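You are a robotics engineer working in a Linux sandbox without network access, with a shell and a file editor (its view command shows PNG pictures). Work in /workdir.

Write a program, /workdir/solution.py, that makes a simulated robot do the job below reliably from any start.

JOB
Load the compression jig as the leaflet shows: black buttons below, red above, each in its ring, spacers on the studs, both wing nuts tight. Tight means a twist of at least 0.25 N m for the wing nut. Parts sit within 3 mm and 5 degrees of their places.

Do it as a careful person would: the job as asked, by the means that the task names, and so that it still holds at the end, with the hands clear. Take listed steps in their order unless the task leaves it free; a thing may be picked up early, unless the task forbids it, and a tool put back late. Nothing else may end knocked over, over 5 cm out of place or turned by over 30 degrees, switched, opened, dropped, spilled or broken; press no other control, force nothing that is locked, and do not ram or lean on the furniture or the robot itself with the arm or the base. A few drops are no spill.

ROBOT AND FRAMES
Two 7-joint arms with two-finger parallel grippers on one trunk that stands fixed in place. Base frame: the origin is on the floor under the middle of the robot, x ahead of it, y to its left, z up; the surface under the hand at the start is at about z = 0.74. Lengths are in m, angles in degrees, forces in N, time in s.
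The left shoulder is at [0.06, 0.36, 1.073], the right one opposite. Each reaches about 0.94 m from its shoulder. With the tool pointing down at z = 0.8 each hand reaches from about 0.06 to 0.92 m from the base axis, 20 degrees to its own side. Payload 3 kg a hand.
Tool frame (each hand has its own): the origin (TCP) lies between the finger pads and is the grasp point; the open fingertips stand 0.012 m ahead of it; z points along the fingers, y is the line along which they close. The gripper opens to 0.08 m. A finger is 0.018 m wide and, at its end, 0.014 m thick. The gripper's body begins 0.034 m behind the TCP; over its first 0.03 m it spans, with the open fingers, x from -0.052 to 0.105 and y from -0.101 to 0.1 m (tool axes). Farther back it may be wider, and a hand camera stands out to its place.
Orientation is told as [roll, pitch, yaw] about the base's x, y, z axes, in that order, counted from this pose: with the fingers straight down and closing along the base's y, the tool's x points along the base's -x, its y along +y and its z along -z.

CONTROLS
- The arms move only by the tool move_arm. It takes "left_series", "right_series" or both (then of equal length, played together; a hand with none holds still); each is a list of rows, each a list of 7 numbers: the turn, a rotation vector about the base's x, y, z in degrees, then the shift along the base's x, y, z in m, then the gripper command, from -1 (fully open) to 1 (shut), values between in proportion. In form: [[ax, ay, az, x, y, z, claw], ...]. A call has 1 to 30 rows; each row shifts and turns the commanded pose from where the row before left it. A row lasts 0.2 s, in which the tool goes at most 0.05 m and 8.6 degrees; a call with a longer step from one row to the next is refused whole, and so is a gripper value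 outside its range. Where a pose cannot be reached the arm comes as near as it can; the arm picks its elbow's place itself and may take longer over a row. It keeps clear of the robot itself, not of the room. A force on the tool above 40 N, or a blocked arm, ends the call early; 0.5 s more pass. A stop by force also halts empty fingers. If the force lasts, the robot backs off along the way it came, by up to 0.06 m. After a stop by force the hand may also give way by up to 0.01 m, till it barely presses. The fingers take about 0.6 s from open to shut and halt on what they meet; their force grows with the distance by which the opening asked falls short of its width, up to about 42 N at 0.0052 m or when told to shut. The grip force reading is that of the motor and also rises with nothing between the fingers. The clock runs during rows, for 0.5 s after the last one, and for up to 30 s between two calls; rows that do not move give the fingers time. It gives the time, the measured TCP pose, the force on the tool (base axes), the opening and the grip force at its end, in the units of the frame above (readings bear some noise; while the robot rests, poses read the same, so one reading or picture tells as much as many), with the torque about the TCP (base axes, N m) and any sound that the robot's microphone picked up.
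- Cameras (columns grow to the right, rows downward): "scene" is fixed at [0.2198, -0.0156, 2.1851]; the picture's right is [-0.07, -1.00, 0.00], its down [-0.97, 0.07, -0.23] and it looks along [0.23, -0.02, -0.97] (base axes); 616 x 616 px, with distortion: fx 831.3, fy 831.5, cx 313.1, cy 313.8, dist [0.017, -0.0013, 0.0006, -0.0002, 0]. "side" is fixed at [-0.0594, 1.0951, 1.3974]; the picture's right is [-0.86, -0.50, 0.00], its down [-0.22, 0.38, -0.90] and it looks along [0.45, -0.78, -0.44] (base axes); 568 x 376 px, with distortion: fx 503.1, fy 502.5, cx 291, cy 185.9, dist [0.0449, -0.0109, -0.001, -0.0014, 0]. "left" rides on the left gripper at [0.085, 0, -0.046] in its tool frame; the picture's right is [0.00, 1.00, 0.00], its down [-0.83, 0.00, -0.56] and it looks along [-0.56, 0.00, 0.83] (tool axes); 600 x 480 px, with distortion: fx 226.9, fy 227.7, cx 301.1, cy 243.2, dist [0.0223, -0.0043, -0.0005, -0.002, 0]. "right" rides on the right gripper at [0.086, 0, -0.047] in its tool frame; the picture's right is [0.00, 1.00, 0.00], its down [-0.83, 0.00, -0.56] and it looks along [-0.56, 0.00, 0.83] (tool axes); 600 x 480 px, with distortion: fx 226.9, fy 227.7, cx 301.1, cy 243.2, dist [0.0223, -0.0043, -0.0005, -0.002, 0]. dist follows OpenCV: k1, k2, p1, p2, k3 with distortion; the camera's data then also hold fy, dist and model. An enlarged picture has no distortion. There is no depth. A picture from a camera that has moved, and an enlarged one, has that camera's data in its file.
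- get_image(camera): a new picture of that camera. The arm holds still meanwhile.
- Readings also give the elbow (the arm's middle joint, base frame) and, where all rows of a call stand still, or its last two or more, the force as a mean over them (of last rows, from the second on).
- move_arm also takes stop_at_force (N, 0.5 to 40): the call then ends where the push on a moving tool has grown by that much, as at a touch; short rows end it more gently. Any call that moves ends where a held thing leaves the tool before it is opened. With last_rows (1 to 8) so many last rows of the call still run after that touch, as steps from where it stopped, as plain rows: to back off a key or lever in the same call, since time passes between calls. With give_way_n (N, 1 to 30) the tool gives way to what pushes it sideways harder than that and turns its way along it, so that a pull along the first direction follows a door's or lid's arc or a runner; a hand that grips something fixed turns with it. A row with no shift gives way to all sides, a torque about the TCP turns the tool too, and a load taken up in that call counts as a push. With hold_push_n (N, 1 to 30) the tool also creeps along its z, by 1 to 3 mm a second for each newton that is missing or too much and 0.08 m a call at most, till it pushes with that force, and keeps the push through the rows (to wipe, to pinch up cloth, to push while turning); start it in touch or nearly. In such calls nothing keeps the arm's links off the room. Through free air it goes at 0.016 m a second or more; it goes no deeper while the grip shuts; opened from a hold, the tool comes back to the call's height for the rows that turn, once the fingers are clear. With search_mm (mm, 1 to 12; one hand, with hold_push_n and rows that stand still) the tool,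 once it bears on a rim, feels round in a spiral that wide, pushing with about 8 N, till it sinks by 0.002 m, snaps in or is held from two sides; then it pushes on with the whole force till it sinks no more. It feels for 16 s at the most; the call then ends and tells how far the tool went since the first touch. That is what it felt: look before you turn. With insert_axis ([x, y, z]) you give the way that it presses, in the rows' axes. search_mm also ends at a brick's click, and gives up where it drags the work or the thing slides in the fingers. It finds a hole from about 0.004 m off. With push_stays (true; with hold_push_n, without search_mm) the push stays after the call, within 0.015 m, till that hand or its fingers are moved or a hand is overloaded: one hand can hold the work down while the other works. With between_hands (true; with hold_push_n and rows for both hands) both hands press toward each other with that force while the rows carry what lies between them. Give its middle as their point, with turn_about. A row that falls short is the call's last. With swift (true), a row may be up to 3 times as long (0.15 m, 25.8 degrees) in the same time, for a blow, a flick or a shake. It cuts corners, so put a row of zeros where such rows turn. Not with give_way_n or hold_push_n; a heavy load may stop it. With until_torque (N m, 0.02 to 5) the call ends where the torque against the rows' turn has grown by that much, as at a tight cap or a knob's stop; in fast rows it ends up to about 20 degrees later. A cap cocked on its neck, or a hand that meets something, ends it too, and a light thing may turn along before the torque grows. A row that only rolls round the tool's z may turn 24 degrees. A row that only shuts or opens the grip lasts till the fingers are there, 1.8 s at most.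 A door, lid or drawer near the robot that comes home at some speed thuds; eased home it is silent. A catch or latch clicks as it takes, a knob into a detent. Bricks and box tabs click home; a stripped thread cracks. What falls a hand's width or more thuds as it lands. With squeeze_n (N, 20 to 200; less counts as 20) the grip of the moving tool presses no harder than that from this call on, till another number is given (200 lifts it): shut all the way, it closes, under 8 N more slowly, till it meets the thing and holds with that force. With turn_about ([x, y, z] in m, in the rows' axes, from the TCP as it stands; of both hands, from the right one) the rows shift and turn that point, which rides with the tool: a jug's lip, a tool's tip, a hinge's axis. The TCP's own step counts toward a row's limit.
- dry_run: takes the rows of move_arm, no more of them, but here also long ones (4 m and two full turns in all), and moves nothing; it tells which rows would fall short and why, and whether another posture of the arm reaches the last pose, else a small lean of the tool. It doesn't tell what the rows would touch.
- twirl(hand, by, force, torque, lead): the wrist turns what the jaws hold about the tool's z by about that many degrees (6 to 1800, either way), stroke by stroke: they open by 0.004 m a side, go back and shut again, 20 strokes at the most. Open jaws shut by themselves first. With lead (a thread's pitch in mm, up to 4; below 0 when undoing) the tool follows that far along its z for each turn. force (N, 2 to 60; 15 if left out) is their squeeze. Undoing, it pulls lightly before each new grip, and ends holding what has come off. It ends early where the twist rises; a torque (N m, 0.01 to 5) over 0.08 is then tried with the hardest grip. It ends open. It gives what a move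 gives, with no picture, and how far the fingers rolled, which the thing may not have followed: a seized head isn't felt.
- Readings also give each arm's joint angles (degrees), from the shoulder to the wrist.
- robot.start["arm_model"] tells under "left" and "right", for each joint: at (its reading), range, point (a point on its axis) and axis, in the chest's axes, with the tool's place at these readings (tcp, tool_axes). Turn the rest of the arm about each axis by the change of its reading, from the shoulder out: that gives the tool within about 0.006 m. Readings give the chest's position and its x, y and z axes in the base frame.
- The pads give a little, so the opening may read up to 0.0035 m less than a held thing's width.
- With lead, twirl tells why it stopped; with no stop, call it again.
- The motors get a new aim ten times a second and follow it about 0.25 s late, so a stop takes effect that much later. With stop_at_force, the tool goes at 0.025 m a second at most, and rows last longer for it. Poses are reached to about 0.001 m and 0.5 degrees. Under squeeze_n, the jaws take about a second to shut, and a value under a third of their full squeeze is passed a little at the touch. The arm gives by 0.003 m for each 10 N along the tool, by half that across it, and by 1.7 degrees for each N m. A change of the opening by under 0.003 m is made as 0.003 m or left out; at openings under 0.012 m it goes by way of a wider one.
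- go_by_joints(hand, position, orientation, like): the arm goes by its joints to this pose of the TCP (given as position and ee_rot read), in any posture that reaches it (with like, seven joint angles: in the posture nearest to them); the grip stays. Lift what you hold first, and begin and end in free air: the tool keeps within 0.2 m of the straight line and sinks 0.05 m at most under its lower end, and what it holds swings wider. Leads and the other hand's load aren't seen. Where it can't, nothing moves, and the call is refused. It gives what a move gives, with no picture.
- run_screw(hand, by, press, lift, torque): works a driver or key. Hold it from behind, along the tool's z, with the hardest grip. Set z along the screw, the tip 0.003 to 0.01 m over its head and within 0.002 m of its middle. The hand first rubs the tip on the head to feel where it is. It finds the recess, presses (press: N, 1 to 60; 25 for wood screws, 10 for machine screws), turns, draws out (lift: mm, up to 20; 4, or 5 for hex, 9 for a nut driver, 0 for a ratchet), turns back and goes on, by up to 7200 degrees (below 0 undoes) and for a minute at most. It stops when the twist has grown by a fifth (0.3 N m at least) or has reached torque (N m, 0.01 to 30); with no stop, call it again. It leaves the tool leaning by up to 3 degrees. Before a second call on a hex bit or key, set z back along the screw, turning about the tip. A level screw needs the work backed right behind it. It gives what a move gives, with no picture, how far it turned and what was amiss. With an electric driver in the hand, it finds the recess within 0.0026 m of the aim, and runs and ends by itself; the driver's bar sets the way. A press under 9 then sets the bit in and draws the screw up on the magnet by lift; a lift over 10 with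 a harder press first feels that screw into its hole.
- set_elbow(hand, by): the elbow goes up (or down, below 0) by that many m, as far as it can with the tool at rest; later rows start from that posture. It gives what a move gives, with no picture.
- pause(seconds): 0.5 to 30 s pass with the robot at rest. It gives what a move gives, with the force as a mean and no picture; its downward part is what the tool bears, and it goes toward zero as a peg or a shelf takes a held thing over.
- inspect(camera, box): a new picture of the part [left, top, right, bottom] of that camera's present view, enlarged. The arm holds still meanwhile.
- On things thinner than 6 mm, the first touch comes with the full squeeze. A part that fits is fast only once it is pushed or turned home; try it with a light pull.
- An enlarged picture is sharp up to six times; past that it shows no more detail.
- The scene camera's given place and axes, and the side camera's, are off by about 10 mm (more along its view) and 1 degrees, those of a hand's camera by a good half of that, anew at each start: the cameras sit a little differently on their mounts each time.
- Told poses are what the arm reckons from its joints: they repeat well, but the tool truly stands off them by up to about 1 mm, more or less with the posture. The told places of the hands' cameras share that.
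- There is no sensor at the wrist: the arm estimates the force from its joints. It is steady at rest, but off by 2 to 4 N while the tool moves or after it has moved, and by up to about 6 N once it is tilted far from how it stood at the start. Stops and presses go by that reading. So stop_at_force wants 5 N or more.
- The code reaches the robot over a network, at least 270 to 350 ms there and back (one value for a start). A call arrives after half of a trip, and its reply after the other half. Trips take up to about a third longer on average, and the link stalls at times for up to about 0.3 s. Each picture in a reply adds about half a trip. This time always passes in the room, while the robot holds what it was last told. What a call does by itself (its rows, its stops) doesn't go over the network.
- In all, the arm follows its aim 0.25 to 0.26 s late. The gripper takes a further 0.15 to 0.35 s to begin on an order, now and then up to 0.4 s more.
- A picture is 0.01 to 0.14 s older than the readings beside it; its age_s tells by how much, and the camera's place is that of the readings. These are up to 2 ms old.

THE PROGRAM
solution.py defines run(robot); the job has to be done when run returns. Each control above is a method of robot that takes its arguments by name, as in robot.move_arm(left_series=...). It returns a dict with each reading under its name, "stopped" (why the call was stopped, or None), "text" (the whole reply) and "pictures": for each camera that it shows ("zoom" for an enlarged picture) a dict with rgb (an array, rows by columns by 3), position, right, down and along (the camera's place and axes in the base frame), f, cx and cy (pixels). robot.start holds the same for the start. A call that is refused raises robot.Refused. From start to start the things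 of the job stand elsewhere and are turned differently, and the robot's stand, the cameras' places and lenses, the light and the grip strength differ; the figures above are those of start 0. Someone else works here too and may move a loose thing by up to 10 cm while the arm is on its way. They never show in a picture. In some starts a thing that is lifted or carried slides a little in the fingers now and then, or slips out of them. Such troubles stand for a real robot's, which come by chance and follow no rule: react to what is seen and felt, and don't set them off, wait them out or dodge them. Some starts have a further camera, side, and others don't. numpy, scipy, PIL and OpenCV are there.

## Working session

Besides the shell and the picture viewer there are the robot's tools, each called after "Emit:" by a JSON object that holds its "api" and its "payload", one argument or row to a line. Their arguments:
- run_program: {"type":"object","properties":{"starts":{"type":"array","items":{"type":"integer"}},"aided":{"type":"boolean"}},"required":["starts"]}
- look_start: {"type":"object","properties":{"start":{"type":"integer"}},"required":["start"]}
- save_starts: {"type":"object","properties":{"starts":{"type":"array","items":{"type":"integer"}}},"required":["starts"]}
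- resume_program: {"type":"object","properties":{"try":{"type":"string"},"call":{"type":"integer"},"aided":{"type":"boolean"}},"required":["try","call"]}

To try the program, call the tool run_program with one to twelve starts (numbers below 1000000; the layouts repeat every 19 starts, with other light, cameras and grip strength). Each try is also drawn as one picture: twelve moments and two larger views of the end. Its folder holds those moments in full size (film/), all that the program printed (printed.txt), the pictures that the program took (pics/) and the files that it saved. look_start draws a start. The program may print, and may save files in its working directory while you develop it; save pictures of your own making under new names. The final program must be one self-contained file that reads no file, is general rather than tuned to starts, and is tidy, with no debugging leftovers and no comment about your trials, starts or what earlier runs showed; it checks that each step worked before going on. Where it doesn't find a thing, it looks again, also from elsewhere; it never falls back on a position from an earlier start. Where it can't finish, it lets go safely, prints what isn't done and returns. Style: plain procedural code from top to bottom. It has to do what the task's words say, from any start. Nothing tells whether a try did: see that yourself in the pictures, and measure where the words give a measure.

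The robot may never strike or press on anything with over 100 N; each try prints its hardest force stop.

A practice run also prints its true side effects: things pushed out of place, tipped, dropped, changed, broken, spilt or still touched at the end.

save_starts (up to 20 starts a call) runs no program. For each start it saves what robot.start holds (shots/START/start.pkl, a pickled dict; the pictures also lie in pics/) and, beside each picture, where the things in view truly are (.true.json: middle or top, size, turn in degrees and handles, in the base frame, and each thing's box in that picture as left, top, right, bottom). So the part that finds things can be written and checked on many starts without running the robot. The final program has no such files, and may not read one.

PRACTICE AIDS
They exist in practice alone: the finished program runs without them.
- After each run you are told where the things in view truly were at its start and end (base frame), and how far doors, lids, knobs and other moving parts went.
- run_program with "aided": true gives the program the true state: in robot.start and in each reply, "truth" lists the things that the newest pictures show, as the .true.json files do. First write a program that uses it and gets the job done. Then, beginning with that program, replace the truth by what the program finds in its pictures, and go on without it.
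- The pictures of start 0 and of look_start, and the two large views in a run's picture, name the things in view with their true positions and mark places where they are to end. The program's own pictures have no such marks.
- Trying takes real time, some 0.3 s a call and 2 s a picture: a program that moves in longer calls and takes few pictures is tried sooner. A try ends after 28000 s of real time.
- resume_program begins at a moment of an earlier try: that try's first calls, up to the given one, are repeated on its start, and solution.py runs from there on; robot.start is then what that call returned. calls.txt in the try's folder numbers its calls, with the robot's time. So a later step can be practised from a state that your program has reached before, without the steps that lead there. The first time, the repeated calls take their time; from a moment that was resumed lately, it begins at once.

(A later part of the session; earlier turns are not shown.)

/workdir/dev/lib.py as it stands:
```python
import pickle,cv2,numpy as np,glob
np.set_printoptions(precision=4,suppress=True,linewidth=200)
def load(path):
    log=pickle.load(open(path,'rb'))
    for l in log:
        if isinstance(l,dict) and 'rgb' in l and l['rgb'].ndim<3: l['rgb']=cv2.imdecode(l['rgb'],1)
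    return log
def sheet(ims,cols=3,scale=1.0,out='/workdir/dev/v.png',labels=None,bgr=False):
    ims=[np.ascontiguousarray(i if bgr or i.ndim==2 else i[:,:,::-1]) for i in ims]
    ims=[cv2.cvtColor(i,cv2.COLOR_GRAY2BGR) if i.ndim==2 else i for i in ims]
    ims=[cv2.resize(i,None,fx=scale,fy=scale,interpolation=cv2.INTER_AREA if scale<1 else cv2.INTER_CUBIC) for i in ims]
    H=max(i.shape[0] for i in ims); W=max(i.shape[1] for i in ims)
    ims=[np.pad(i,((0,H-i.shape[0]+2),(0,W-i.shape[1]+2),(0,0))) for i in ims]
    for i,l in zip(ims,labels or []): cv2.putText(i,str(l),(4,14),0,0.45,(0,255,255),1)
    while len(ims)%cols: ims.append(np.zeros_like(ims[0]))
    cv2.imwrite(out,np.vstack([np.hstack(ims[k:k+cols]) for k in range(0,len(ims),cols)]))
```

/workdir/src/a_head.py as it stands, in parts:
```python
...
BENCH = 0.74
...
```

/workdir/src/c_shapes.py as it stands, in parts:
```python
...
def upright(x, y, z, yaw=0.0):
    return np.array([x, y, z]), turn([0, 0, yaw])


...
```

```bash
cd /workdir; for r in 016_start1 016_start3; do tail -1 runs/$r/log.txt; grep -n "^bring\|^-> bring\|^-> check_stack\|survey\|SOUND\|SHORT\|put_down \|search\|STOP.*40\|DRIFT" runs/$r/log.txt | cut -c1-110 | grep -v "check_stack True\|bring True" | head -60; done
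```

```text
END sim 1671 s, real 952 s, 834 calls
67:bring  spacer<684.0 292.0 740.0|0.0 0.0 0.0> seat(spacer -66 None)  @31
106:bring  spacer<612.0 354.0 740.0|0.0 0.0 0.0> seat(spacer 66 None)  @47
148:bring  black<712.0 -132.0 740.0|0.0 0.0 0.0> seat(black 0 None)  @62
195:bring  black<734.0 -186.0 740.0|0.0 0.0 0.0> seat(black -35 None)  @78
218:  put_down  black<734.2 -187.6 740.0|0.0 -0.0 -0.0> seat(black -35 None) grip(right [734.2 -187.6 754.0|0.
224:  -> put_down True
225:-> bring False
226:bring  black<660.1 -60.2 740.0|0.0 0.0 11.5> seat(black -35 None)  @91
276:bring  black<722.0 -462.0 740.0|0.0 0.0 0.0> seat(black 35 None)  @106
330:bring  middle<768.1 210.3 754.0|0.0 0.0 73.7> seat(middle 0 None)  @121
356:    move l [643.0 39.7 779.2|0.1 -0.3 -0.9] stop_at_force=8-> STOP1 the force on the tool changed by as mu
357:    search-> STOP2 it sank and bears again, or is held from two  at [642.5 38.0 779.7|-0.2 4.2 -1.6] w47.8
371:bring  spacer<768.0 348.0 740.0|0.0 0.0 0.0> seat(spacer -66 None)  @139
413:bring  spacer<876.0 434.0 740.0|0.0 0.0 0.0> seat(spacer 66 None)  @154
439:    search-> STOP2 it sank and bears again, or is held from two  at [575.6 37.8 793.9|0.3 -9.6 -76.0] w20.
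461:bring  red<768.0 -98.0 740.0|0.0 0.0 0.0> seat(red 0 None)  @171
485:  put_down  red<767.2 -97.5 740.0|0.0 -0.0 -0.0> seat(red 0 None) grip(right [767.2 -97.5 754.0|-0.0 0.0 4
491:  -> put_down True
492:-> bring False
493:bring  red<639.9 141.2 740.0|0.0 0.0 85.8> seat(red 0 None)  @185
543:bring  red<858.0 54.0 740.0|0.0 0.0 0.0> seat(red -35 None)  @200
561:  put_down  red<859.2 55.2 740.0|-0.0 -0.0 -0.0> seat(red -35 None) grip(left [859.2 55.2 756.9|0.0 30.0 1
564:    move l [660.0 140.0 756.9|0.0 30.0 34.9] stop_at_force=8-> None off -0.1 0.3 -0.2|0.2 at [660.1 139.7 
567:  -> put_down True
568:-> bring False
569:bring  red<660.0 140.0 740.0|0.0 0.0 34.9> seat(red -35 None)  @212
623:bring  red<640.0 -278.0 740.0|0.0 0.0 0.0> seat(red 35 None)  @227
647:  put_down  red<639.4 -278.2 740.0|0.0 -0.0 -0.0> seat(red 35 None) grip(right [639.4 -278.2 754.0|-0.0 0.
653:  -> put_down True
654:-> bring False
655:bring  red<640.8 -59.1 740.0|0.0 0.0 52.3> seat(red 35 None)  @241
713:bring  top<844.1 188.0 754.0|-0.0 -0.0 73.6> seat(top 0 None)  @256
739:    move l [643.3 40.3 799.6|0.0 0.0 0.1] stop_at_force=8-> STOP1 the force on the tool changed by as much
740:    search-> STOP2 it sank and bears again, or is held from two  at [641.3 40.6 810.5|-0.3 -1.7 0.5] w47.8
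741:    move l [641.3 40.3 799.6|0.0 0.0 0.1] stop_at_force=8-> STOP1 the force on the tool changed by as much
742:    search-> STOP2 it sank and bears again, or is held from two  at [641.2 41.1 810.5|-0.7 -1.7 0.9] w47.8
743:    move l [641.3 40.6 799.6|0.0 0.0 0.1] stop_at_force=8-> STOP1 the force on the tool changed by as much
744:    search-> None at [643.3 40.9 810.4|-1.2 -2.4 0.4] w47.8 F[5.1, 0.1, 2.4] M0.13
746:  put_down  top<845.5 188.4 754.1|-0.0 0.0 73.8> seat(top 0 None) grip(left [845.5 188.4 763.1|4.0 0.0 -10
752:  -> put_down True
753:-> bring False
754:bring  top<560.0 -142.0 740.0|0.0 0.0 -10.1> seat(top 0 None)  @277
780:    search-> STOP2 it sank and bears again, or is held from two  at [643.1 38.3 804.5|0.2 -0.1 -0.8] w47.8
794:bring  nut<834.0 -104.0 740.0|0.0 0.0 0.0> seat(nut -66 None)  @294
812:  put_down  nut<833.0 -105.7 740.0|-0.0 0.0 165.4> seat(nut -66 None) grip(right [833.0 -105.7 755.4|0.0 -
818:  -> put_down True
819:-> bring False
820:bring  nut<740.0 -40.0 740.0|0.0 0.0 -49.8> seat(nut -66 None)  @305
844:  put_down  nut<740.1 -39.8 740.0|0.0 -0.0 -49.8> seat(nut -66 None) grip(left [740.1 -39.8 754.0|0.0 0.0 
850:  -> put_down True
851:-> bring False
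852:bring  nut<660.1 137.9 740.0|0.0 0.0 -65.8> seat(nut -66 None)  @319
878:    search-> STOP2 it sank and bears again, or is held from two  at [711.6 36.9 819.7|-1.3 4.4 -63.7] w16.
1022:bring  nut<840.0 -332.0 740.0|0.0 0.0 0.0> seat(nut 66 None)  @417
1039:    move r [579.0 37.8 855.0|0.0 -0.0 178.2] -> None off 0.3 -0.6 -0.7|0.3 DRIFT -34 [-15.8, 62.9, 67.0, 
1047:    move r [577.5 39.9 831.0|0.0 -0.0 178.0] -> None off -0.4 -0.0 -0.1|0.3 DRIFT -35 [-14.9, 65.3, 65.6,
1048:    move r [577.5 39.9 812.5|0.0 -0.0 178.0] stop_at_force=8-> STOP1 the force on the tool changed by as 
1056:    move r [577.5 39.9 865.0|0.0 0.0 124.2] -> None off 0.2 -0.1 -0.1|0.2 DRIFT -32 [-14.1, 58.0, 63.7, 9
1061:    move r [578.2 38.9 845.0|0.0 0.0 122.0] -> None off -0.5 0.2 0.3|0.1 DRIFT -33 [-13.0, 59.1, 61.6, 99
1062:    move r [578.2 38.9 820.6|0.0 0.0 122.0] stop_at_force=10-> None off 0.6 -0.4 0.3|0.1 at [577.6 39.3 8
END sim 1874 s, real 988 s, 1005 calls
75:bring  spacer<686.0 56.0 740.0|0.0 0.0 0.0> seat(spacer -66 None)  @31
100:    move r [440.1 -20.0 782.0|0.0 0.0 85.3] stop_at_force=8-> STOP1 the force on the tool changed by as mu
101:    search-> STOP2 it sank and bears again, or is held from two  at [438.5 -20.4 779.0|-0.2 -0.5 85.0] w20
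115:bring  spacer<490.0 348.0 740.0|0.0 0.0 0.0> seat(spacer 66 None)  @48
158:bring  black<484.0 88.0 740.0|0.0 0.0 0.0> seat(black 0 None)  @64
181:  put_down  black<484.2 87.1 740.0|-0.0 0.0 -0.0> seat(black 0 None) grip(left [484.2 87.1 754.0|-0.0 0.0 
187:  -> put_down True
188:-> bring False
189:bring  black<559.5 -101.3 740.0|0.0 0.0 -127.5> seat(black 0 None)  @77
212:  put_down  black<558.1 -99.9 740.0|0.0 -0.0 -127.5> seat(black 0 None) grip(left [558.1 -99.9 754.0|-0.0 
218:  -> put_down True
219:-> bring False
220:bring  black<560.1 -100.9 740.0|0.0 0.0 -127.5> seat(black 0 None)  @90
267:bring  black<376.0 -160.0 740.0|0.0 0.0 0.0> seat(black -35 None)  @106
277:    move r [376.2 -159.4 754.0|-0.0 0.0 75.0] stop_at_force=10-> None off -0.1 0.1 0.2|0.2 at [376.3 -159.
317:bring  black<538.0 -340.0 740.0|0.0 0.0 0.0> seat(black 35 None)  @121
342:    move r [539.0 -1.9 771.0|-0.0 -2.6 40.4] stop_at_force=8-> STOP2 the force on the tool changed by as m
371:bring  middle<545.7 183.0 754.0|0.0 -0.0 91.2> seat(middle 0 None)  @136
409:bring  spacer<394.0 384.0 740.0|0.0 0.0 0.0> seat(spacer -66 None)  @151
452:bring  spacer<650.0 430.0 740.0|0.0 0.0 0.0> seat(spacer 66 None)  @167
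475:  put_down  spacer<650.6 430.4 740.0|0.0 0.0 -0.0> seat(spacer 66 None) grip(left [650.6 430.4 754.0|-0.0 
481:  -> put_down True
482:-> bring False
483:bring  spacer<661.5 -40.0 740.0|0.0 0.0 -158.7> seat(spacer 66 None)  @180
529:bring  red<606.0 -164.0 740.0|0.0 0.0 0.0> seat(red 0 None)  @195
552:  put_down  red<606.0 -163.5 740.0|-0.0 -0.0 -0.0> seat(red 0 None) grip(left [606.0 -163.5 754.0|-0.0 0.0
558:  -> put_down True
559:-> bring False
560:bring  red<561.1 -100.9 740.0|0.0 0.0 -67.6> seat(red 0 None)  @208
583:  put_down  red<559.0 -101.7 740.0|0.0 -0.0 -67.6> seat(red 0 None) grip(left [559.0 -101.7 754.0|0.0 0.0 
589:  -> put_down True
590:-> bring False
591:bring  red<560.3 -99.6 740.0|0.0 0.0 -127.6> seat(red 0 None)  @221
601:    move r [559.6 -100.3 779.0|0.0 0.0 82.4] -> None off 0.5 -0.4 -0.6|0.1 DRIFT -30 [-12.8, 40.7, 38.1, 1
602:    move r [559.6 -100.3 754.0|0.0 0.0 82.4] stop_at_force=10-> None off 0.0 -0.6 0.3|0.1 at [559.6 -99.7 
642:bring  red<602.0 -386.0 740.0|0.0 0.0 0.0> seat(red -35 None)  @237
665:  put_down  red<601.5 -385.3 740.0|0.0 -0.0 -0.0> seat(red -35 None) grip(right [601.5 -385.3 754.0|-0.0 0
667:    move r [360.0 -80.0 765.6|0.0 -4.0 8.0] -> None off 0.2 0.5 0.1|0.2 DRIFT -46 [13.5, 23.2, 19.5, 148.4
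668:    move r [360.0 -80.0 753.6|0.0 -4.0 8.0] stop_at_force=8-> STOP2 the force on the tool changed by as mu
670:    move r [360.1 -80.2 793.9|-0.0 -4.0 7.9] step=0.03-> None off -0.1 -0.2 -0.4|0.2 DRIFT -37 [7.5, 17.7,
671:  -> put_down True
672:-> bring False
673:bring  red<361.1 -80.0 740.0|0.0 0.0 8.0> seat(red -35 None)  @250
682:    move r [361.3 -80.6 779.0|0.0 0.0 83.0] -> None off 0.1 -0.0 -0.5|0.3 DRIFT -32 [2.3, 22.2, 31.6, 149.
683:    move r [361.3 -80.6 754.0|0.0 0.0 83.0] stop_at_force=10-> None off -0.6 0.1 0.1|0.3 at [361.9 -80.7 7
727:bring  red<518.0 -486.0 740.0|0.0 0.0 0.0> seat(red 35 None)  @265
750:  put_down  red<518.4 -486.9 740.0|0.0 -0.0 -0.0> seat(red 35 None) grip(right [518.4 -486.9 754.0|-0.0 -0
756:  -> put_down True
757:-> bring False
758:bring  red<560.4 -98.8 740.0|0.0 0.0 72.4> seat(red 35 None)  @278
767:    move r [560.5 -99.7 779.0|0.0 0.0 87.4] -> None off 0.4 -0.2 -0.0|0.1 DRIFT -30 [-12.6, 40.8, 37.8, 11
768:    move r [560.5 -99.7 754.0|0.0 0.0 87.4] stop_at_force=10-> None off -0.1 0.4 0.1|0.1 at [560.6 -100.1 
781:  put_down  red<560.5 -99.7 740.0|0.0 -0.0 72.4> seat(red 35 None) grip(right [560.5 -99.7 754.0|0.0 0.0 8
787:  -> put_down True
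788:-> bring False
789:bring  red<560.2 -98.6 740.0|0.0 0.0 72.5> seat(red 35 None)  @291
799:    move r [561.1 -98.6 754.0|0.0 0.0 72.5] stop_at_force=10-> None off 0.3 -0.1 0.5|0.2 at [560.8 -98.5 7
812:  put_down  red<561.1 -98.6 740.0|0.0 -0.0 72.5> seat(red 35 None) grip(right [561.1 -98.6 754.0|0.0 0.0 7
818:  -> put_down True
819:-> bring False
```

```bash
cd /workdir && cat > dev/trace.py <<'E'
exec(open('/workdir/dev/env.py').read())
L=pickle.load(open(f'/workdir/runs/{sys.argv[1]}/log.pkl','rb'))
last=None
for n,l in enumerate(L):
    if not l['truth']: continue
    J=[t for t in l['truth'] if t['name']=='compression jig']
    if not J: continue
    jp=upright(*J[0]['centre'][:2],BENCH,J[0]['yaw']); row=[]
    for t in l['truth']:
        if t['name'] in ('rubber button','top plate','middle plate','wing nut'):
            q=(np.array(t['centre'])-jp[0])@jp[1]*1e3
            if abs(q[0])<80 and abs(q[1])<30 and q[2]<80:
                if t['name'][0]=='r': row.append((q[2]//15*100+q[0],'%+.0f,%+.0f'%(q[0]-35*round(q[0]/35),q[1])))
                else: row.append((1000+q[2]*(t['name'][0]!='w')+(500+q[0])*(t['name'][0]=='w'),'%s z%.0f t%s'%(t['name'][0],q[2],t['tilt'])))
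    txt=' | '.join(x for _,x in sorted(row))
    if n>=int(sys.argv[2]) and n%int(sys.argv[3])==0: print(n,l['call'],'yaw',J[0]['yaw'],txt)
E
python3 dev/trace.py 016_start1 80 4
```

```text
80 243 yaw -1.0 +1,-1 | +1,+1 | +0,-0 | +1,+0 | +0,-0 | m z34 t0
84 256 yaw -1.0 +1,-1 | +1,+1 | +0,-0 | +0,-1 | +1,+0 | +0,-0 | m z34 t0
88 266 yaw -1.0 +1,-1 | +1,+1 | +0,-0 | +0,-1 | +1,+0 | +0,-0 | m z34 t0
92 286 yaw -1.0 +1,+0 | +1,+1 | -0,+1 | -0,+0 | +1,+0 | -0,+1 | m z34 t0
96 308 yaw -1.0 +1,+0 | +1,+1 | -0,+1 | -0,+0 | +1,+0 | -0,+1 | m z34 t0 | t z55 t0
100 321 yaw -1.0 +1,+0 | +1,+1 | -0,+1 | -0,+0 | +1,+0 | -0,+1 | m z34 t0 | t z55 t0
104 337 yaw -1.0 +1,-1 | +1,+1 | +0,-0 | +0,-1 | +2,-1 | +0,-0 | m z34 t0 | t z55 t0 | w z76 t0
108 369 yaw -1.0 +2,+0 | +2,+1 | +1,-0 | +1,+0 | +2,+0 | +0,-0 | m z34 t0 | t z55 t0 | w z73 t0
112 401 yaw -2.0 +2,-0 | +2,+1 | +1,+0 | +1,-0 | +2,+0 | +1,+0 | m z34 t0 | t z55 t0 | w z71 t0
116 424 yaw -2.0 +1,-0 | +1,+1 | +0,-1 | -0,-0 | +1,+0 | +0,-1 | m z34 t0 | t z55 t0 | w z70 t0
120 442 yaw -2.0 +1,-0 | +1,+1 | +0,+0 | -0,-0 | +1,+0 | +0,-1 | m z34 t0 | t z55 t0 | w z76 t0 | w z70 t0
124 474 yaw -2.0 +1,-0 | +1,+1 | +0,+0 | -0,-0 | +1,+0 | +0,+0 | m z34 t0 | t z55 t0 | w z73 t0 | w z70 t0
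128 506 yaw -2.0 +2,-0 | +2,+1 | +1,+0 | +1,-0 | +2,+0 | +1,+0 | m z34 t0 | t z55 t0 | w z71 t0 | w z70 t0
132 527 yaw -2.0 +2,-0 | +2,+1 | +1,+0 | +1,-0 | +2,+0 | +1,+0 | m z34 t0 | t z55 t0 | w z71 t0 | w z69 t0
136 547 yaw -2.0 +1,-0 | +1,+1 | +0,-1 | +0,-1 | -0,-0 | +1,+0 | m z34 t0 | t z55 t0 | w z70 t0 | w z69 t0
140 567 yaw -2.0 +1,-0 | +1,+1 | +0,-1 | +0,+0 | +0,-1 | +1,+0 | m z34 t0 | t z55 t0 | w z70 t0 | w z69 t0
144 587 yaw -2.0 +1,-0 | +1,+1 | +0,-1 | +1,-1 | +1,+0 | +0,+0 | m z34 t0 | t z55 t0 | w z70 t0 | w z69 t0
148 607 yaw -2.0 +1,-0 | +1,+1 | +0,-1 | +3,-1 | +1,+0 | +0,+0 | m z34 t0 | t z55 t0 | w z70 t0 | w z69 t0
152 633 yaw -2.0 +2,+1 | +1,+1 | +0,-1 | +8,-3 | +2,+1 | -1,+0 | m z34 t0 | t z55 t0 | w z70 t0 | w z69 t0
156 653 yaw -2.0 +1,+1 | +1,+2 | +0,-1 | +8,-4 | +2,+0 | -1,+0 | m z34 t0 | t z55 t0 | w z69 t0 | w z69 t0
160 679 yaw -3.0 +2,+1 | +1,+2 | +0,-0 | +8,-4 | +2,+1 | -2,+1 | m z34 t0 | t z55 t0 | w z70 t0 | w z69 t0
164 705 yaw -4.0 +2,+2 | +1,+3 | +0,-1 | +8,-3 | +2,+1 | -3,+0 | m z34 t0 | t z55 t0 | w z70 t0 | w z69 t0
168 725 yaw -5.0 +2,+2 | +1,+3 | +0,+0 | +8,-4 | +2,+1 | -3,+1 | m z34 t0 | t z55 t0 | w z69 t0 | w z69 t0
172 751 yaw -6.0 +2,+4 | +0,+5 | -1,-0 | +9,-7 | +2,+1 | -5,+0 | m z34 t0 | t z55 t0 | w z70 t0 | w z69 t0
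176 777 yaw -8.0 +3,+5 | +1,+6 | +0,-0 | +10,-7 | +2,+1 | -4,+0 | m z34 t0 | t z55 t0 | w z70 t0 | w z69 t0
180 797 yaw -9.0 +4,+4 | +2,+6 | -0,-1 | +9,-6 | +2,+0 | -5,-0 | m z34 t0 | t z55 t0 | w z69 t0 | w z69 t0
184 823 yaw -14.0 +4,+6 | +1,+8 | -1,-1 | +8,+1 | +2,+0 | -5,+1 | m z34 t0 | t z55 t0 | w z69 t0 | w z69 t0
```

```bash
cd /workdir && cat > dev/nutlog.py <<'E'
import sys,re
on=len(sys.argv)>2
for line in open(f'/workdir/runs/{sys.argv[1]}/log.txt'):
    t=line.strip()
    if t.startswith('tighten'): on=True; print('TIGHTEN')
    if not on: continue
    if t.startswith('stroke'): m=re.match(r'stroke\s+(\w)\w+ seat\(nut (\S+) <\S+ \S+ (\S+)\|\S+ \S+ (\S+)>\) (\S+) \S+ (\S+)\s+@(\d+)',t); cur='@%s %s %s z%s by%s T%s'%(m[7],m[1],m[2],m[3],m[5],m[6])
    if t.startswith('set_jaws') and ' 0 ->' in t and 'cur' in dir(): y0=float(re.search(r'(\S+)\] w',t)[1]); cur+=' '+re.search(r'w\d\S+ F\[.*\]',t)[0].replace(' ','')
    if t.startswith('spin') and 'cur' in dir():
        m=re.search(r'at \[\S+ \S+ (\S+)\|\S+ \S+ (\S+)\] (w\S+) (F\[.*\]) (M\S+)',t); cur+=' > turned %.0f z%s %s %s %s'%((y0-float(m[2]))%360,m[1],m[3],m[4].replace(' ',''),m[5])
    if t.startswith('fit') and ' nut' in t: v=re.search(r'v\d+',t)[0]; ty=t.split()[-1]
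    if t.startswith('-> stroke'): print(cur,v,ty,t[10:])
E
python3 dev/nutlog.py 016_start1; python3 dev/trace.py 016_start3 150 8
```

```text
TIGHTEN
@509 l -66 z59.8 by90 T0.75 w16.3F[-3.7,2.0,3.9] > turned 90 z814.2 w16.0 F[-5.5,5.1,2.8] M0.09 v130 -22.0 (89.2 0.0852 False)
@519 l 66 z58.9 by90 T0.75 w16.3F[-0.2,3.9,1.1] > turned 90 z813.8 w16.0 F[-6.9,0.7,1.9] M-0.02 v132 105.0 (87.8 0.0211 False)
@529 l -66 z58.9 by90 T0.75 w16.6F[1.4,2.0,1.8] > turned 90 z814.3 w16.0 F[-3.6,3.4,2.1] M0.08 v134 -104.0 (86.1 -0.0814 False)
@539 l 66 z57.9 by90 T0.75 w16.2F[-5.6,2.3,3.4] > turned 90 z814.1 w16.0 F[-17.2,3.9,3.5] M0.04 v136 22.0 (83.7 -0.233 False)
@549 l -66 z58.0 by90 T0.75 w16.3F[-4.4,4.0,1.2] > turned 90 z813.7 w16.0 F[-9.5,7.0,1.5] M0.16 v138 174.0 (81.5 0.212 False)
@559 l 66 z59.2 by90 T0.75 w16.2F[-1.0,4.1,0.8] > turned 90 z814.1 w16.0 F[-1.3,-0.3,0.7] M0.19 v140 -63.0 (87.6 -1.5 False)
@569 l -66 z58.0 by90 T0.75 w16.3F[-1.4,2.2,2.7] > turned 90 z814.5 w16.2 F[-9.8,3.0,2.9] M0.29 v142 96.0 (79.1 0.0103 False)
@579 l 66 z58.2 by90 T0.75 w16.0F[-4.4,2.0,1.6] > turned 90 z813.7 w16.2 F[-10.6,-2.7,2.8] M0.32 v144 -144.0 (79.6 -0.153 False)
@589 l -66 z57.1 by90 T0.75 w16.2F[-3.5,0.4,1.9] > turned 22 z814.2 w16.8 F[-1.9,2.7,1.1] M0.41 v146 96.0 (3.92 0.767 True)
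@597 l -66 z57.7 by34 T1.2 w16.2F[-3.6,4.2,2.5] > turned 32 z814.1 w17.3 F[-6.5,2.3,1.9] M0.72 v147 84.0 (10.3 0.0374 False)
@607 l 66 z58.2 by90 T0.75 w16.2F[-3.8,3.8,2.4] > turned 89 z814.0 w17.3 F[-7.3,4.5,3.7] M0.71 v149 154.0 (71.3 -0.262 False)
@617 l -66 z58.3 by90 T0.75 w16.0F[0.9,2.9,0.7] > turned 21 z815.1 w16.6 F[-1.6,2.6,0.7] M0.37 v151 86.0 (0.273 -0.024 True)
@625 l -66 z57.4 by34 T1.2 w16.3F[-1.2,-0.2,0.7] > turned 32 z814.1 w17.3 F[-1.8,3.5,1.3] M1.01 v152 75.0 (10.4 0.797 False)
@635 l 66 z57.9 by90 T0.75 w16.3F[-0.7,3.1,3.9] > turned 18 z814.7 w16.6 F[-1.0,1.7,0.8] M0.3 v154 161.0 (2.55 -0.0309 True)
@643 l 66 z57.2 by34 T1.2 w16.2F[-0.2,0.9,1.3] > turned 33 z814.2 w17.3 F[-1.7,1.6,2.7] M0.59 v155 147.0 (13.5 0.0294 False)
@653 l -66 z58.3 by90 T0.75 w16.2F[-2.7,1.8,3.1] > turned 24 z815.5 w16.8 F[0.6,-1.1,-0.9] M0.46 v157 81.0 (11.2 -0.113 True)
@661 l -66 z57.8 by34 T1.2 w16.0F[1.0,1.7,1.1] > turned 33 z814.6 w17.3 F[0.0,-1.5,4.2] M0.72 v158 61.0 (10.1 1.18 False)
@671 l 66 z58.9 by90 T0.75 w16.2F[-3.5,2.3,9.0] > turned 18 z814.7 w17.0 F[-0.7,1.6,1.0] M0.39 v160 157.0 (-3.37 2.1 True)
@679 l 66 z58.1 by34 T1.2 w16.2F[0.1,3.5,1.0] > turned 33 z814.6 w17.3 F[-7.2,4.9,6.3] M0.62 v161 144.0 (20.7 -0.029 False)
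@689 l -66 z58.2 by90 T0.75 w16.5F[-5.6,6.7,10.3] > turned 22 z814.5 w16.8 F[-1.1,-0.2,1.9] M0.15 v163 65.0 (1.93 0.0495 True)
@697 l -66 z58.7 by34 T1.2 w16.3F[-3.9,2.9,2.7] > turned 26 z814.4 w17.0 F[-0.1,-0.5,0.9] M0.38 v164 59.0 (3.87 1.08 True)
@707 l 66 z57.8 by90 T0.75 w16.2F[-3.1,1.1,5.4] > turned 20 z814.3 w16.8 F[-1.5,-0.3,1.3] M0.24 v166 153.0 (3 -0.558 True)
@715 l 66 z58.6 by34 T1.2 w16.2F[1.1,0.7,1.4] > turned 33 z814.7 w17.3 F[-5.0,3.2,2.2] M0.67 v167 139.0 (20.9 -0.00264 False)
@725 l -66 z57.7 by90 T0.75 w16.3F[-5.4,4.8,3.7] > turned 26 z814.6 w17.0 F[-1.8,2.6,0.0] M0.3 v169 60.0 (5.49 0.947 True)
@733 l -66 z58.8 by34 T1.2 w16.0F[1.9,0.7,2.8] > turned 33 z815.2 w16.8 F[-0.5,3.2,3.1] M0.5 v170 46.0 (13.7 0.351 False)
@743 l 66 z58.6 by90 T0.75 w16.2F[1.6,0.1,-0.2] > turned 19 z814.6 w17.0 F[-1.2,1.4,1.2] M0.34 v172 155.0 (0.605 -0.0259 True)
@751 l 66 z58.5 by34 T1.2 w16.2F[-0.5,0.6,3.5] > turned 32 z814.5 w17.9 F[-4.3,3.5,1.3] M0.99 v173 141.0 (14.3 0.0367 False)
@761 l -66 z57.2 by90 T0.75 w16.3F[-3.5,4.0,2.8] > turned 21 z814.3 w17.0 F[-0.4,0.3,-0.1] M0.29 v175 47.0 (-0.147 0.778 True)
@769 l -66 z57.0 by34 T1.2 w16.3F[-5.8,4.4,3.5] > turned 32 z814.2 w17.3 F[-1.6,-1.3,-1.3] M0.91 v176 35.0 (10.8 1.58 False)
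@779 l 66 z57.3 by90 T0.75 w16.2F[-1.3,1.2,4.2] > turned 20 z814.7 w17.3 F[-2.4,2.4,1.1] M0.76 v178 148.0 (0.258 -0.253 True)
@787 l 66 z57.7 by34 T1.2 w16.2F[-3.9,2.2,4.8] > turned 33 z814.3 w17.0 F[-5.7,3.5,0.6] M0.52 v179 131.0 (20.1 0.255 False)
@797 l -66 z57.0 by90 T0.75 w16.0F[-4.9,3.5,2.3] > turned 26 z815.2 w16.5 F[-0.2,3.1,-0.6] M0.52 v181 33.0 (6.64 1.41 True)
@805 l -66 z56.7 by34 T1.2 w16.2F[-4.0,3.7,4.0] > turned 32 z815.1 w17.3 F[-7.5,1.1,10.9] M1.0 v182 19.0 (-39.3 2.08 False)
@815 l 66 z57.5 by90 T0.75 w16.2F[-3.7,1.6,1.5] > turned 39 z814.4 w17.0 F[1.2,3.0,-0.9] M0.42 v184 117.0 (17.7 2.33 True)
@823 l 66 z58.4 by34 T1.2 w16.2F[-4.5,2.3,0.6] > turned 28 z814.0 w17.0 F[-4.8,6.8,3.5] M0.46 v186 109.0 (-19.2 2.49 True)
152 563 yaw 9.0 +0,-1 | +1,-1 | +1,+0 | +0,-1 | +1,-0 | +1,+0 | m z34 t0 | t z55 t0 | w z70 t0 | w z71 t0
160 603 yaw 10.0 +0,-0 | +1,-1 | -0,+0 | +0,-0 | +0,+0 | +1,-0 | m z34 t0 | t z55 t0 | w z69 t0 | w z70 t0
168 643 yaw 10.0 +1,+1 | +1,-0 | +1,+1 | +1,+1 | +1,+1 | +1,+1 | m z34 t0 | t z55 t1 | w z69 t0 | w z70 t0
176 689 yaw 10.0 +0,-0 | +1,-1 | +1,-0 | +0,-0 | +1,-0 | +1,-0 | m z34 t0 | t z55 t0 | w z69 t0 | w z70 t0
184 741 yaw 8.0 +1,+1 | +1,-0 | +0,+1 | +1,+1 | +0,+1 | +0,+1 | m z34 t0 | t z55 t0 | w z69 t0 | w z69 t0
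192 787 yaw 6.0 +1,+1 | +1,-1 | +0,+0 | +1,+1 | +1,-0 | +2,+0 | m z34 t0 | t z55 t0 | w z69 t0 | w z69 t0
200 834 yaw 3.0 +1,-0 | +1,-1 | +0,+0 | +1,-0 | +1,-0 | +2,+0 | m z34 t0 | t z55 t0 | w z69 t0 | w z69 t0
208 886 yaw -1.0 +1,-1 | +1,-1 | +1,+1 | +1,-1 | +1,-1 | +3,+1 | m z34 t0 | t z55 t0 | w z69 t0 | w z69 t0
216 926 yaw -3.0 +1,+0 | +1,-1 | +0,+1 | +1,+0 | +1,+0 | +2,-0 | m z34 t0 | t z55 t0 | w z69 t0 | w z69 t0
224 966 yaw -6.0 +2,-0 | +1,-1 | +1,+1 | +1,-1 | +1,-1 | +3,+1 | m z34 t0 | t z54 t0 | w z69 t0 | w z69 t0
```

```bash
cd /workdir; ls; ls runs | tail -30; wc -l src/*; cat src/a_head.py src/b_arm.py
```

```text
dev
pics
runs
shots
solution.py
src
start0
002_start15
003_start0
004_start0
005_start0
006_start0
007_start0
008_start0
009_start0
010_start0
011_start0
012_start0
013_start1
013_start13
013_start2
013_start5
013_start6
013_start7
014_start1
014_start3
015_start3
016_start1
016_start3
   22 src/a_head.py
  145 src/b_arm.py
  136 src/c_shapes.py
  178 src/d_fit.py
  131 src/e_find.py
  242 src/f_look.py
  262 src/g_handle.py
   98 src/h_nuts.py
   60 src/i_run.py
 1274 total
"""Loads the compression jig in the leaflet's order: spacers, black buttons, middle plate,
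spacers, red buttons, top plate, wing nuts.

Lengths are in m and angles in degrees. Things are found with the hand cameras: first as
blobs on a map of the bench, then exactly, by fitting their shapes' edges to close pictures.
"""
from functools import reduce
from itertools import product
from types import SimpleNamespace

import cv2
import numpy as np
from scipy.optimize import least_squares
from scipy.spatial import ConvexHull
from scipy.spatial.transform import Rotation

BENCH = 0.74
TRAVEL_Z = BENCH + 0.115
UP = np.array([0.0, 0.0, 1.0])
HANDS = ("right", "left")
SIDE = {"right": -1, "left": 1}
FINGERS_DOWN = np.diag([-1.0, 1.0, -1.0])


# ---------------------------------------------------------------- moving the arms
# A stance is the tool's x, y, z, roll, tilt and yaw. A positive tilt raises the hand's camera.

def turn(degrees):
    return Rotation.from_rotvec(np.radians(degrees)).as_matrix()


def wrap(angle, period=360.0):
    return (angle + period / 2) % period - period / 2


def heading(vector):
    return np.degrees(np.arctan2(vector[1], vector[0]))


def towards(angle):
    return np.array([np.cos(np.radians(angle)), np.sin(np.radians(angle)), 0.0])


def apart(a, b):
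    """The level distance between two places."""
    return np.hypot(a[0] - b[0], a[1] - b[1])


def order(s, name, **arguments):
    reply = getattr(s.robot, name)(**arguments)
    if "left_position" in reply:
        s.now = reply
    return reply


def reading(s, hand):
    return np.r_[s.now[hand + "_position"], s.now[hand + "_ee_rot"]]


def tool_pose(stance):
    return stance[:3], Rotation.from_euler("xyz", stance[3:], degrees=True).as_matrix() @ FINGERS_DOWN


def stance_for(pose):
    return np.r_[pose[0], Rotation.from_matrix(pose[1] @ FINGERS_DOWN).as_euler("xyz", degrees=True)]


def at_height(stance, z):
    return np.r_[stance[:2], z, stance[3:]]


def easy_yaw(s, hand, place):
    """The yaw at which the last joint stands in the middle of its range."""
    return heading(place[:3] - s.shoulder[hand]) - 45 * SIDE[hand]


def wrist_turn(s, hand, stance):
    return wrap(stance[5] - easy_yaw(s, hand, stance))


def spare_reach(s, hand, stance):
    """How far the arm is from being fully stretched or folded; below 0 where it cannot get there."""
    finger = tool_pose(stance)[1][:, 2]
    to_wrist = stance[:3] - 0.207 * finger - s.shoulder[hand]
    along = to_wrist @ finger
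    span = np.hypot(along, np.linalg.norm(to_wrist - along * finger) - 0.088)
    return min(0.714 - span, span - 0.24)


def reachable(s, hand, stance):
    return abs(wrist_turn(s, hand, stance)) <= 140 and spare_reach(s, hand, stance) >= 0


def within_reach(s, hand, stance):
    """The stance, shifted toward the middle of the arm's reach as far as it needs."""
    stance = np.array(stance, float)
    while spare_reach(s, hand, stance) < 0 and abs(apart(stance, s.shoulder[hand]) - 0.55) > 0.01:
        outward = towards(heading(stance[:3] - s.shoulder[hand]))
        stance[:3] += 0.004 * outward * np.sign(0.55 - apart(stance, s.shoulder[hand]))
    return stance


def between(s, hand, a, b, step):
    """The stances from a to b, a row apart, with the wrist turning the way its range allows."""
    change = b - a
    change[5] = wrap(easy_yaw(s, hand, b) - easy_yaw(s, hand, a)) + wrist_turn(s, hand, b) - wrist_turn(s, hand, a)
    count = int(max(np.linalg.norm(change[:3]) / step, np.abs(change[3:]).sum() / 8)) + 1
    return [a + change * k / count for k in range(1, count + 1)]


def stepped(pose, row):
    return pose[0] + row[3:], turn(row[:3]) @ pose[1]


def play(s, hand, rows, **options):
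    """Plays rows of turn and shift at the hand's present opening; tells why it stopped, if it did.
    The readings are noisier than the arm, so the stance follows the rows and only large differences count in full."""
    claw = 1 - s.opening[hand] / 0.04
    for first in range(0, len(rows), 30):
        series = rows[first:first + 30]
        reply = order(s, "move_arm", **{hand + "_series": [[*map(float, row), claw] for row in series]}, **options)
        aim = stance_for(reduce(stepped, series, tool_pose(s.stance[hand])))
        off = reading(s, hand) - aim
        off[3:] = wrap(off[3:])
        limit = np.array([0.001] * 3 + [0.7] * 3)
        s.stance[hand] = aim + off * np.where(np.abs(off) > limit, 1, 0.2)
        if reply["stopped"] or (np.abs(off) > 5 * limit).any():
            return reply["stopped"] or "the arm fell short"
    return None


def move(s, hand, stances, step=0.045, **options):
    """Goes through the stances in straight legs; tells why it stopped, if it did."""
    last, rows = s.stance[hand], []
    pose = tool_pose(last)
    for target in stances:
        for last in between(s, hand, last, target, step):
            twist = Rotation.from_matrix(tool_pose(last)[1] @ pose[1].T).as_rotvec(degrees=True)
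            rows.append(np.r_[twist.round(1), (last[:3] - pose[0]).round(4)])
            pose = stepped(pose, rows[-1])
    return play(s, hand, rows + [np.zeros(6)], **options)


def travel(s, hand, target, step=0.04):
    """Rises, crosses over everything on the bench and comes down to the target."""
    here = s.stance[hand]
    start, end = (at_height(stance, max(stance[2], TRAVEL_Z)) for stance in (here, target))
    crossing = [within_reach(s, hand, stance) for stance in between(s, hand, start, end, step)]
    return move(s, hand, [start] * int(here[2] < TRAVEL_Z - 0.002) + crossing + [target] * int(target[2] < TRAVEL_Z))


def set_jaws(s, hand, opening):
    """Opens or shuts the jaws and tells the opening that they came to."""
    s.opening[hand] = opening
    play(s, hand, [np.zeros(6)] * 2)
    return s.now[hand + "_width"]


def park(s, hand):
    place = np.array([0.45, 0.6 * SIDE[hand], 1.05])
    if np.linalg.norm(s.stance[hand][:3] - place) > 0.02:
        travel(s, hand, np.r_[place, 0, 0, easy_yaw(s, hand, place)])


def make_way(s, hand):
    """Parks the other arm."""
    park(s, HANDS[hand == HANDS[0]])
```

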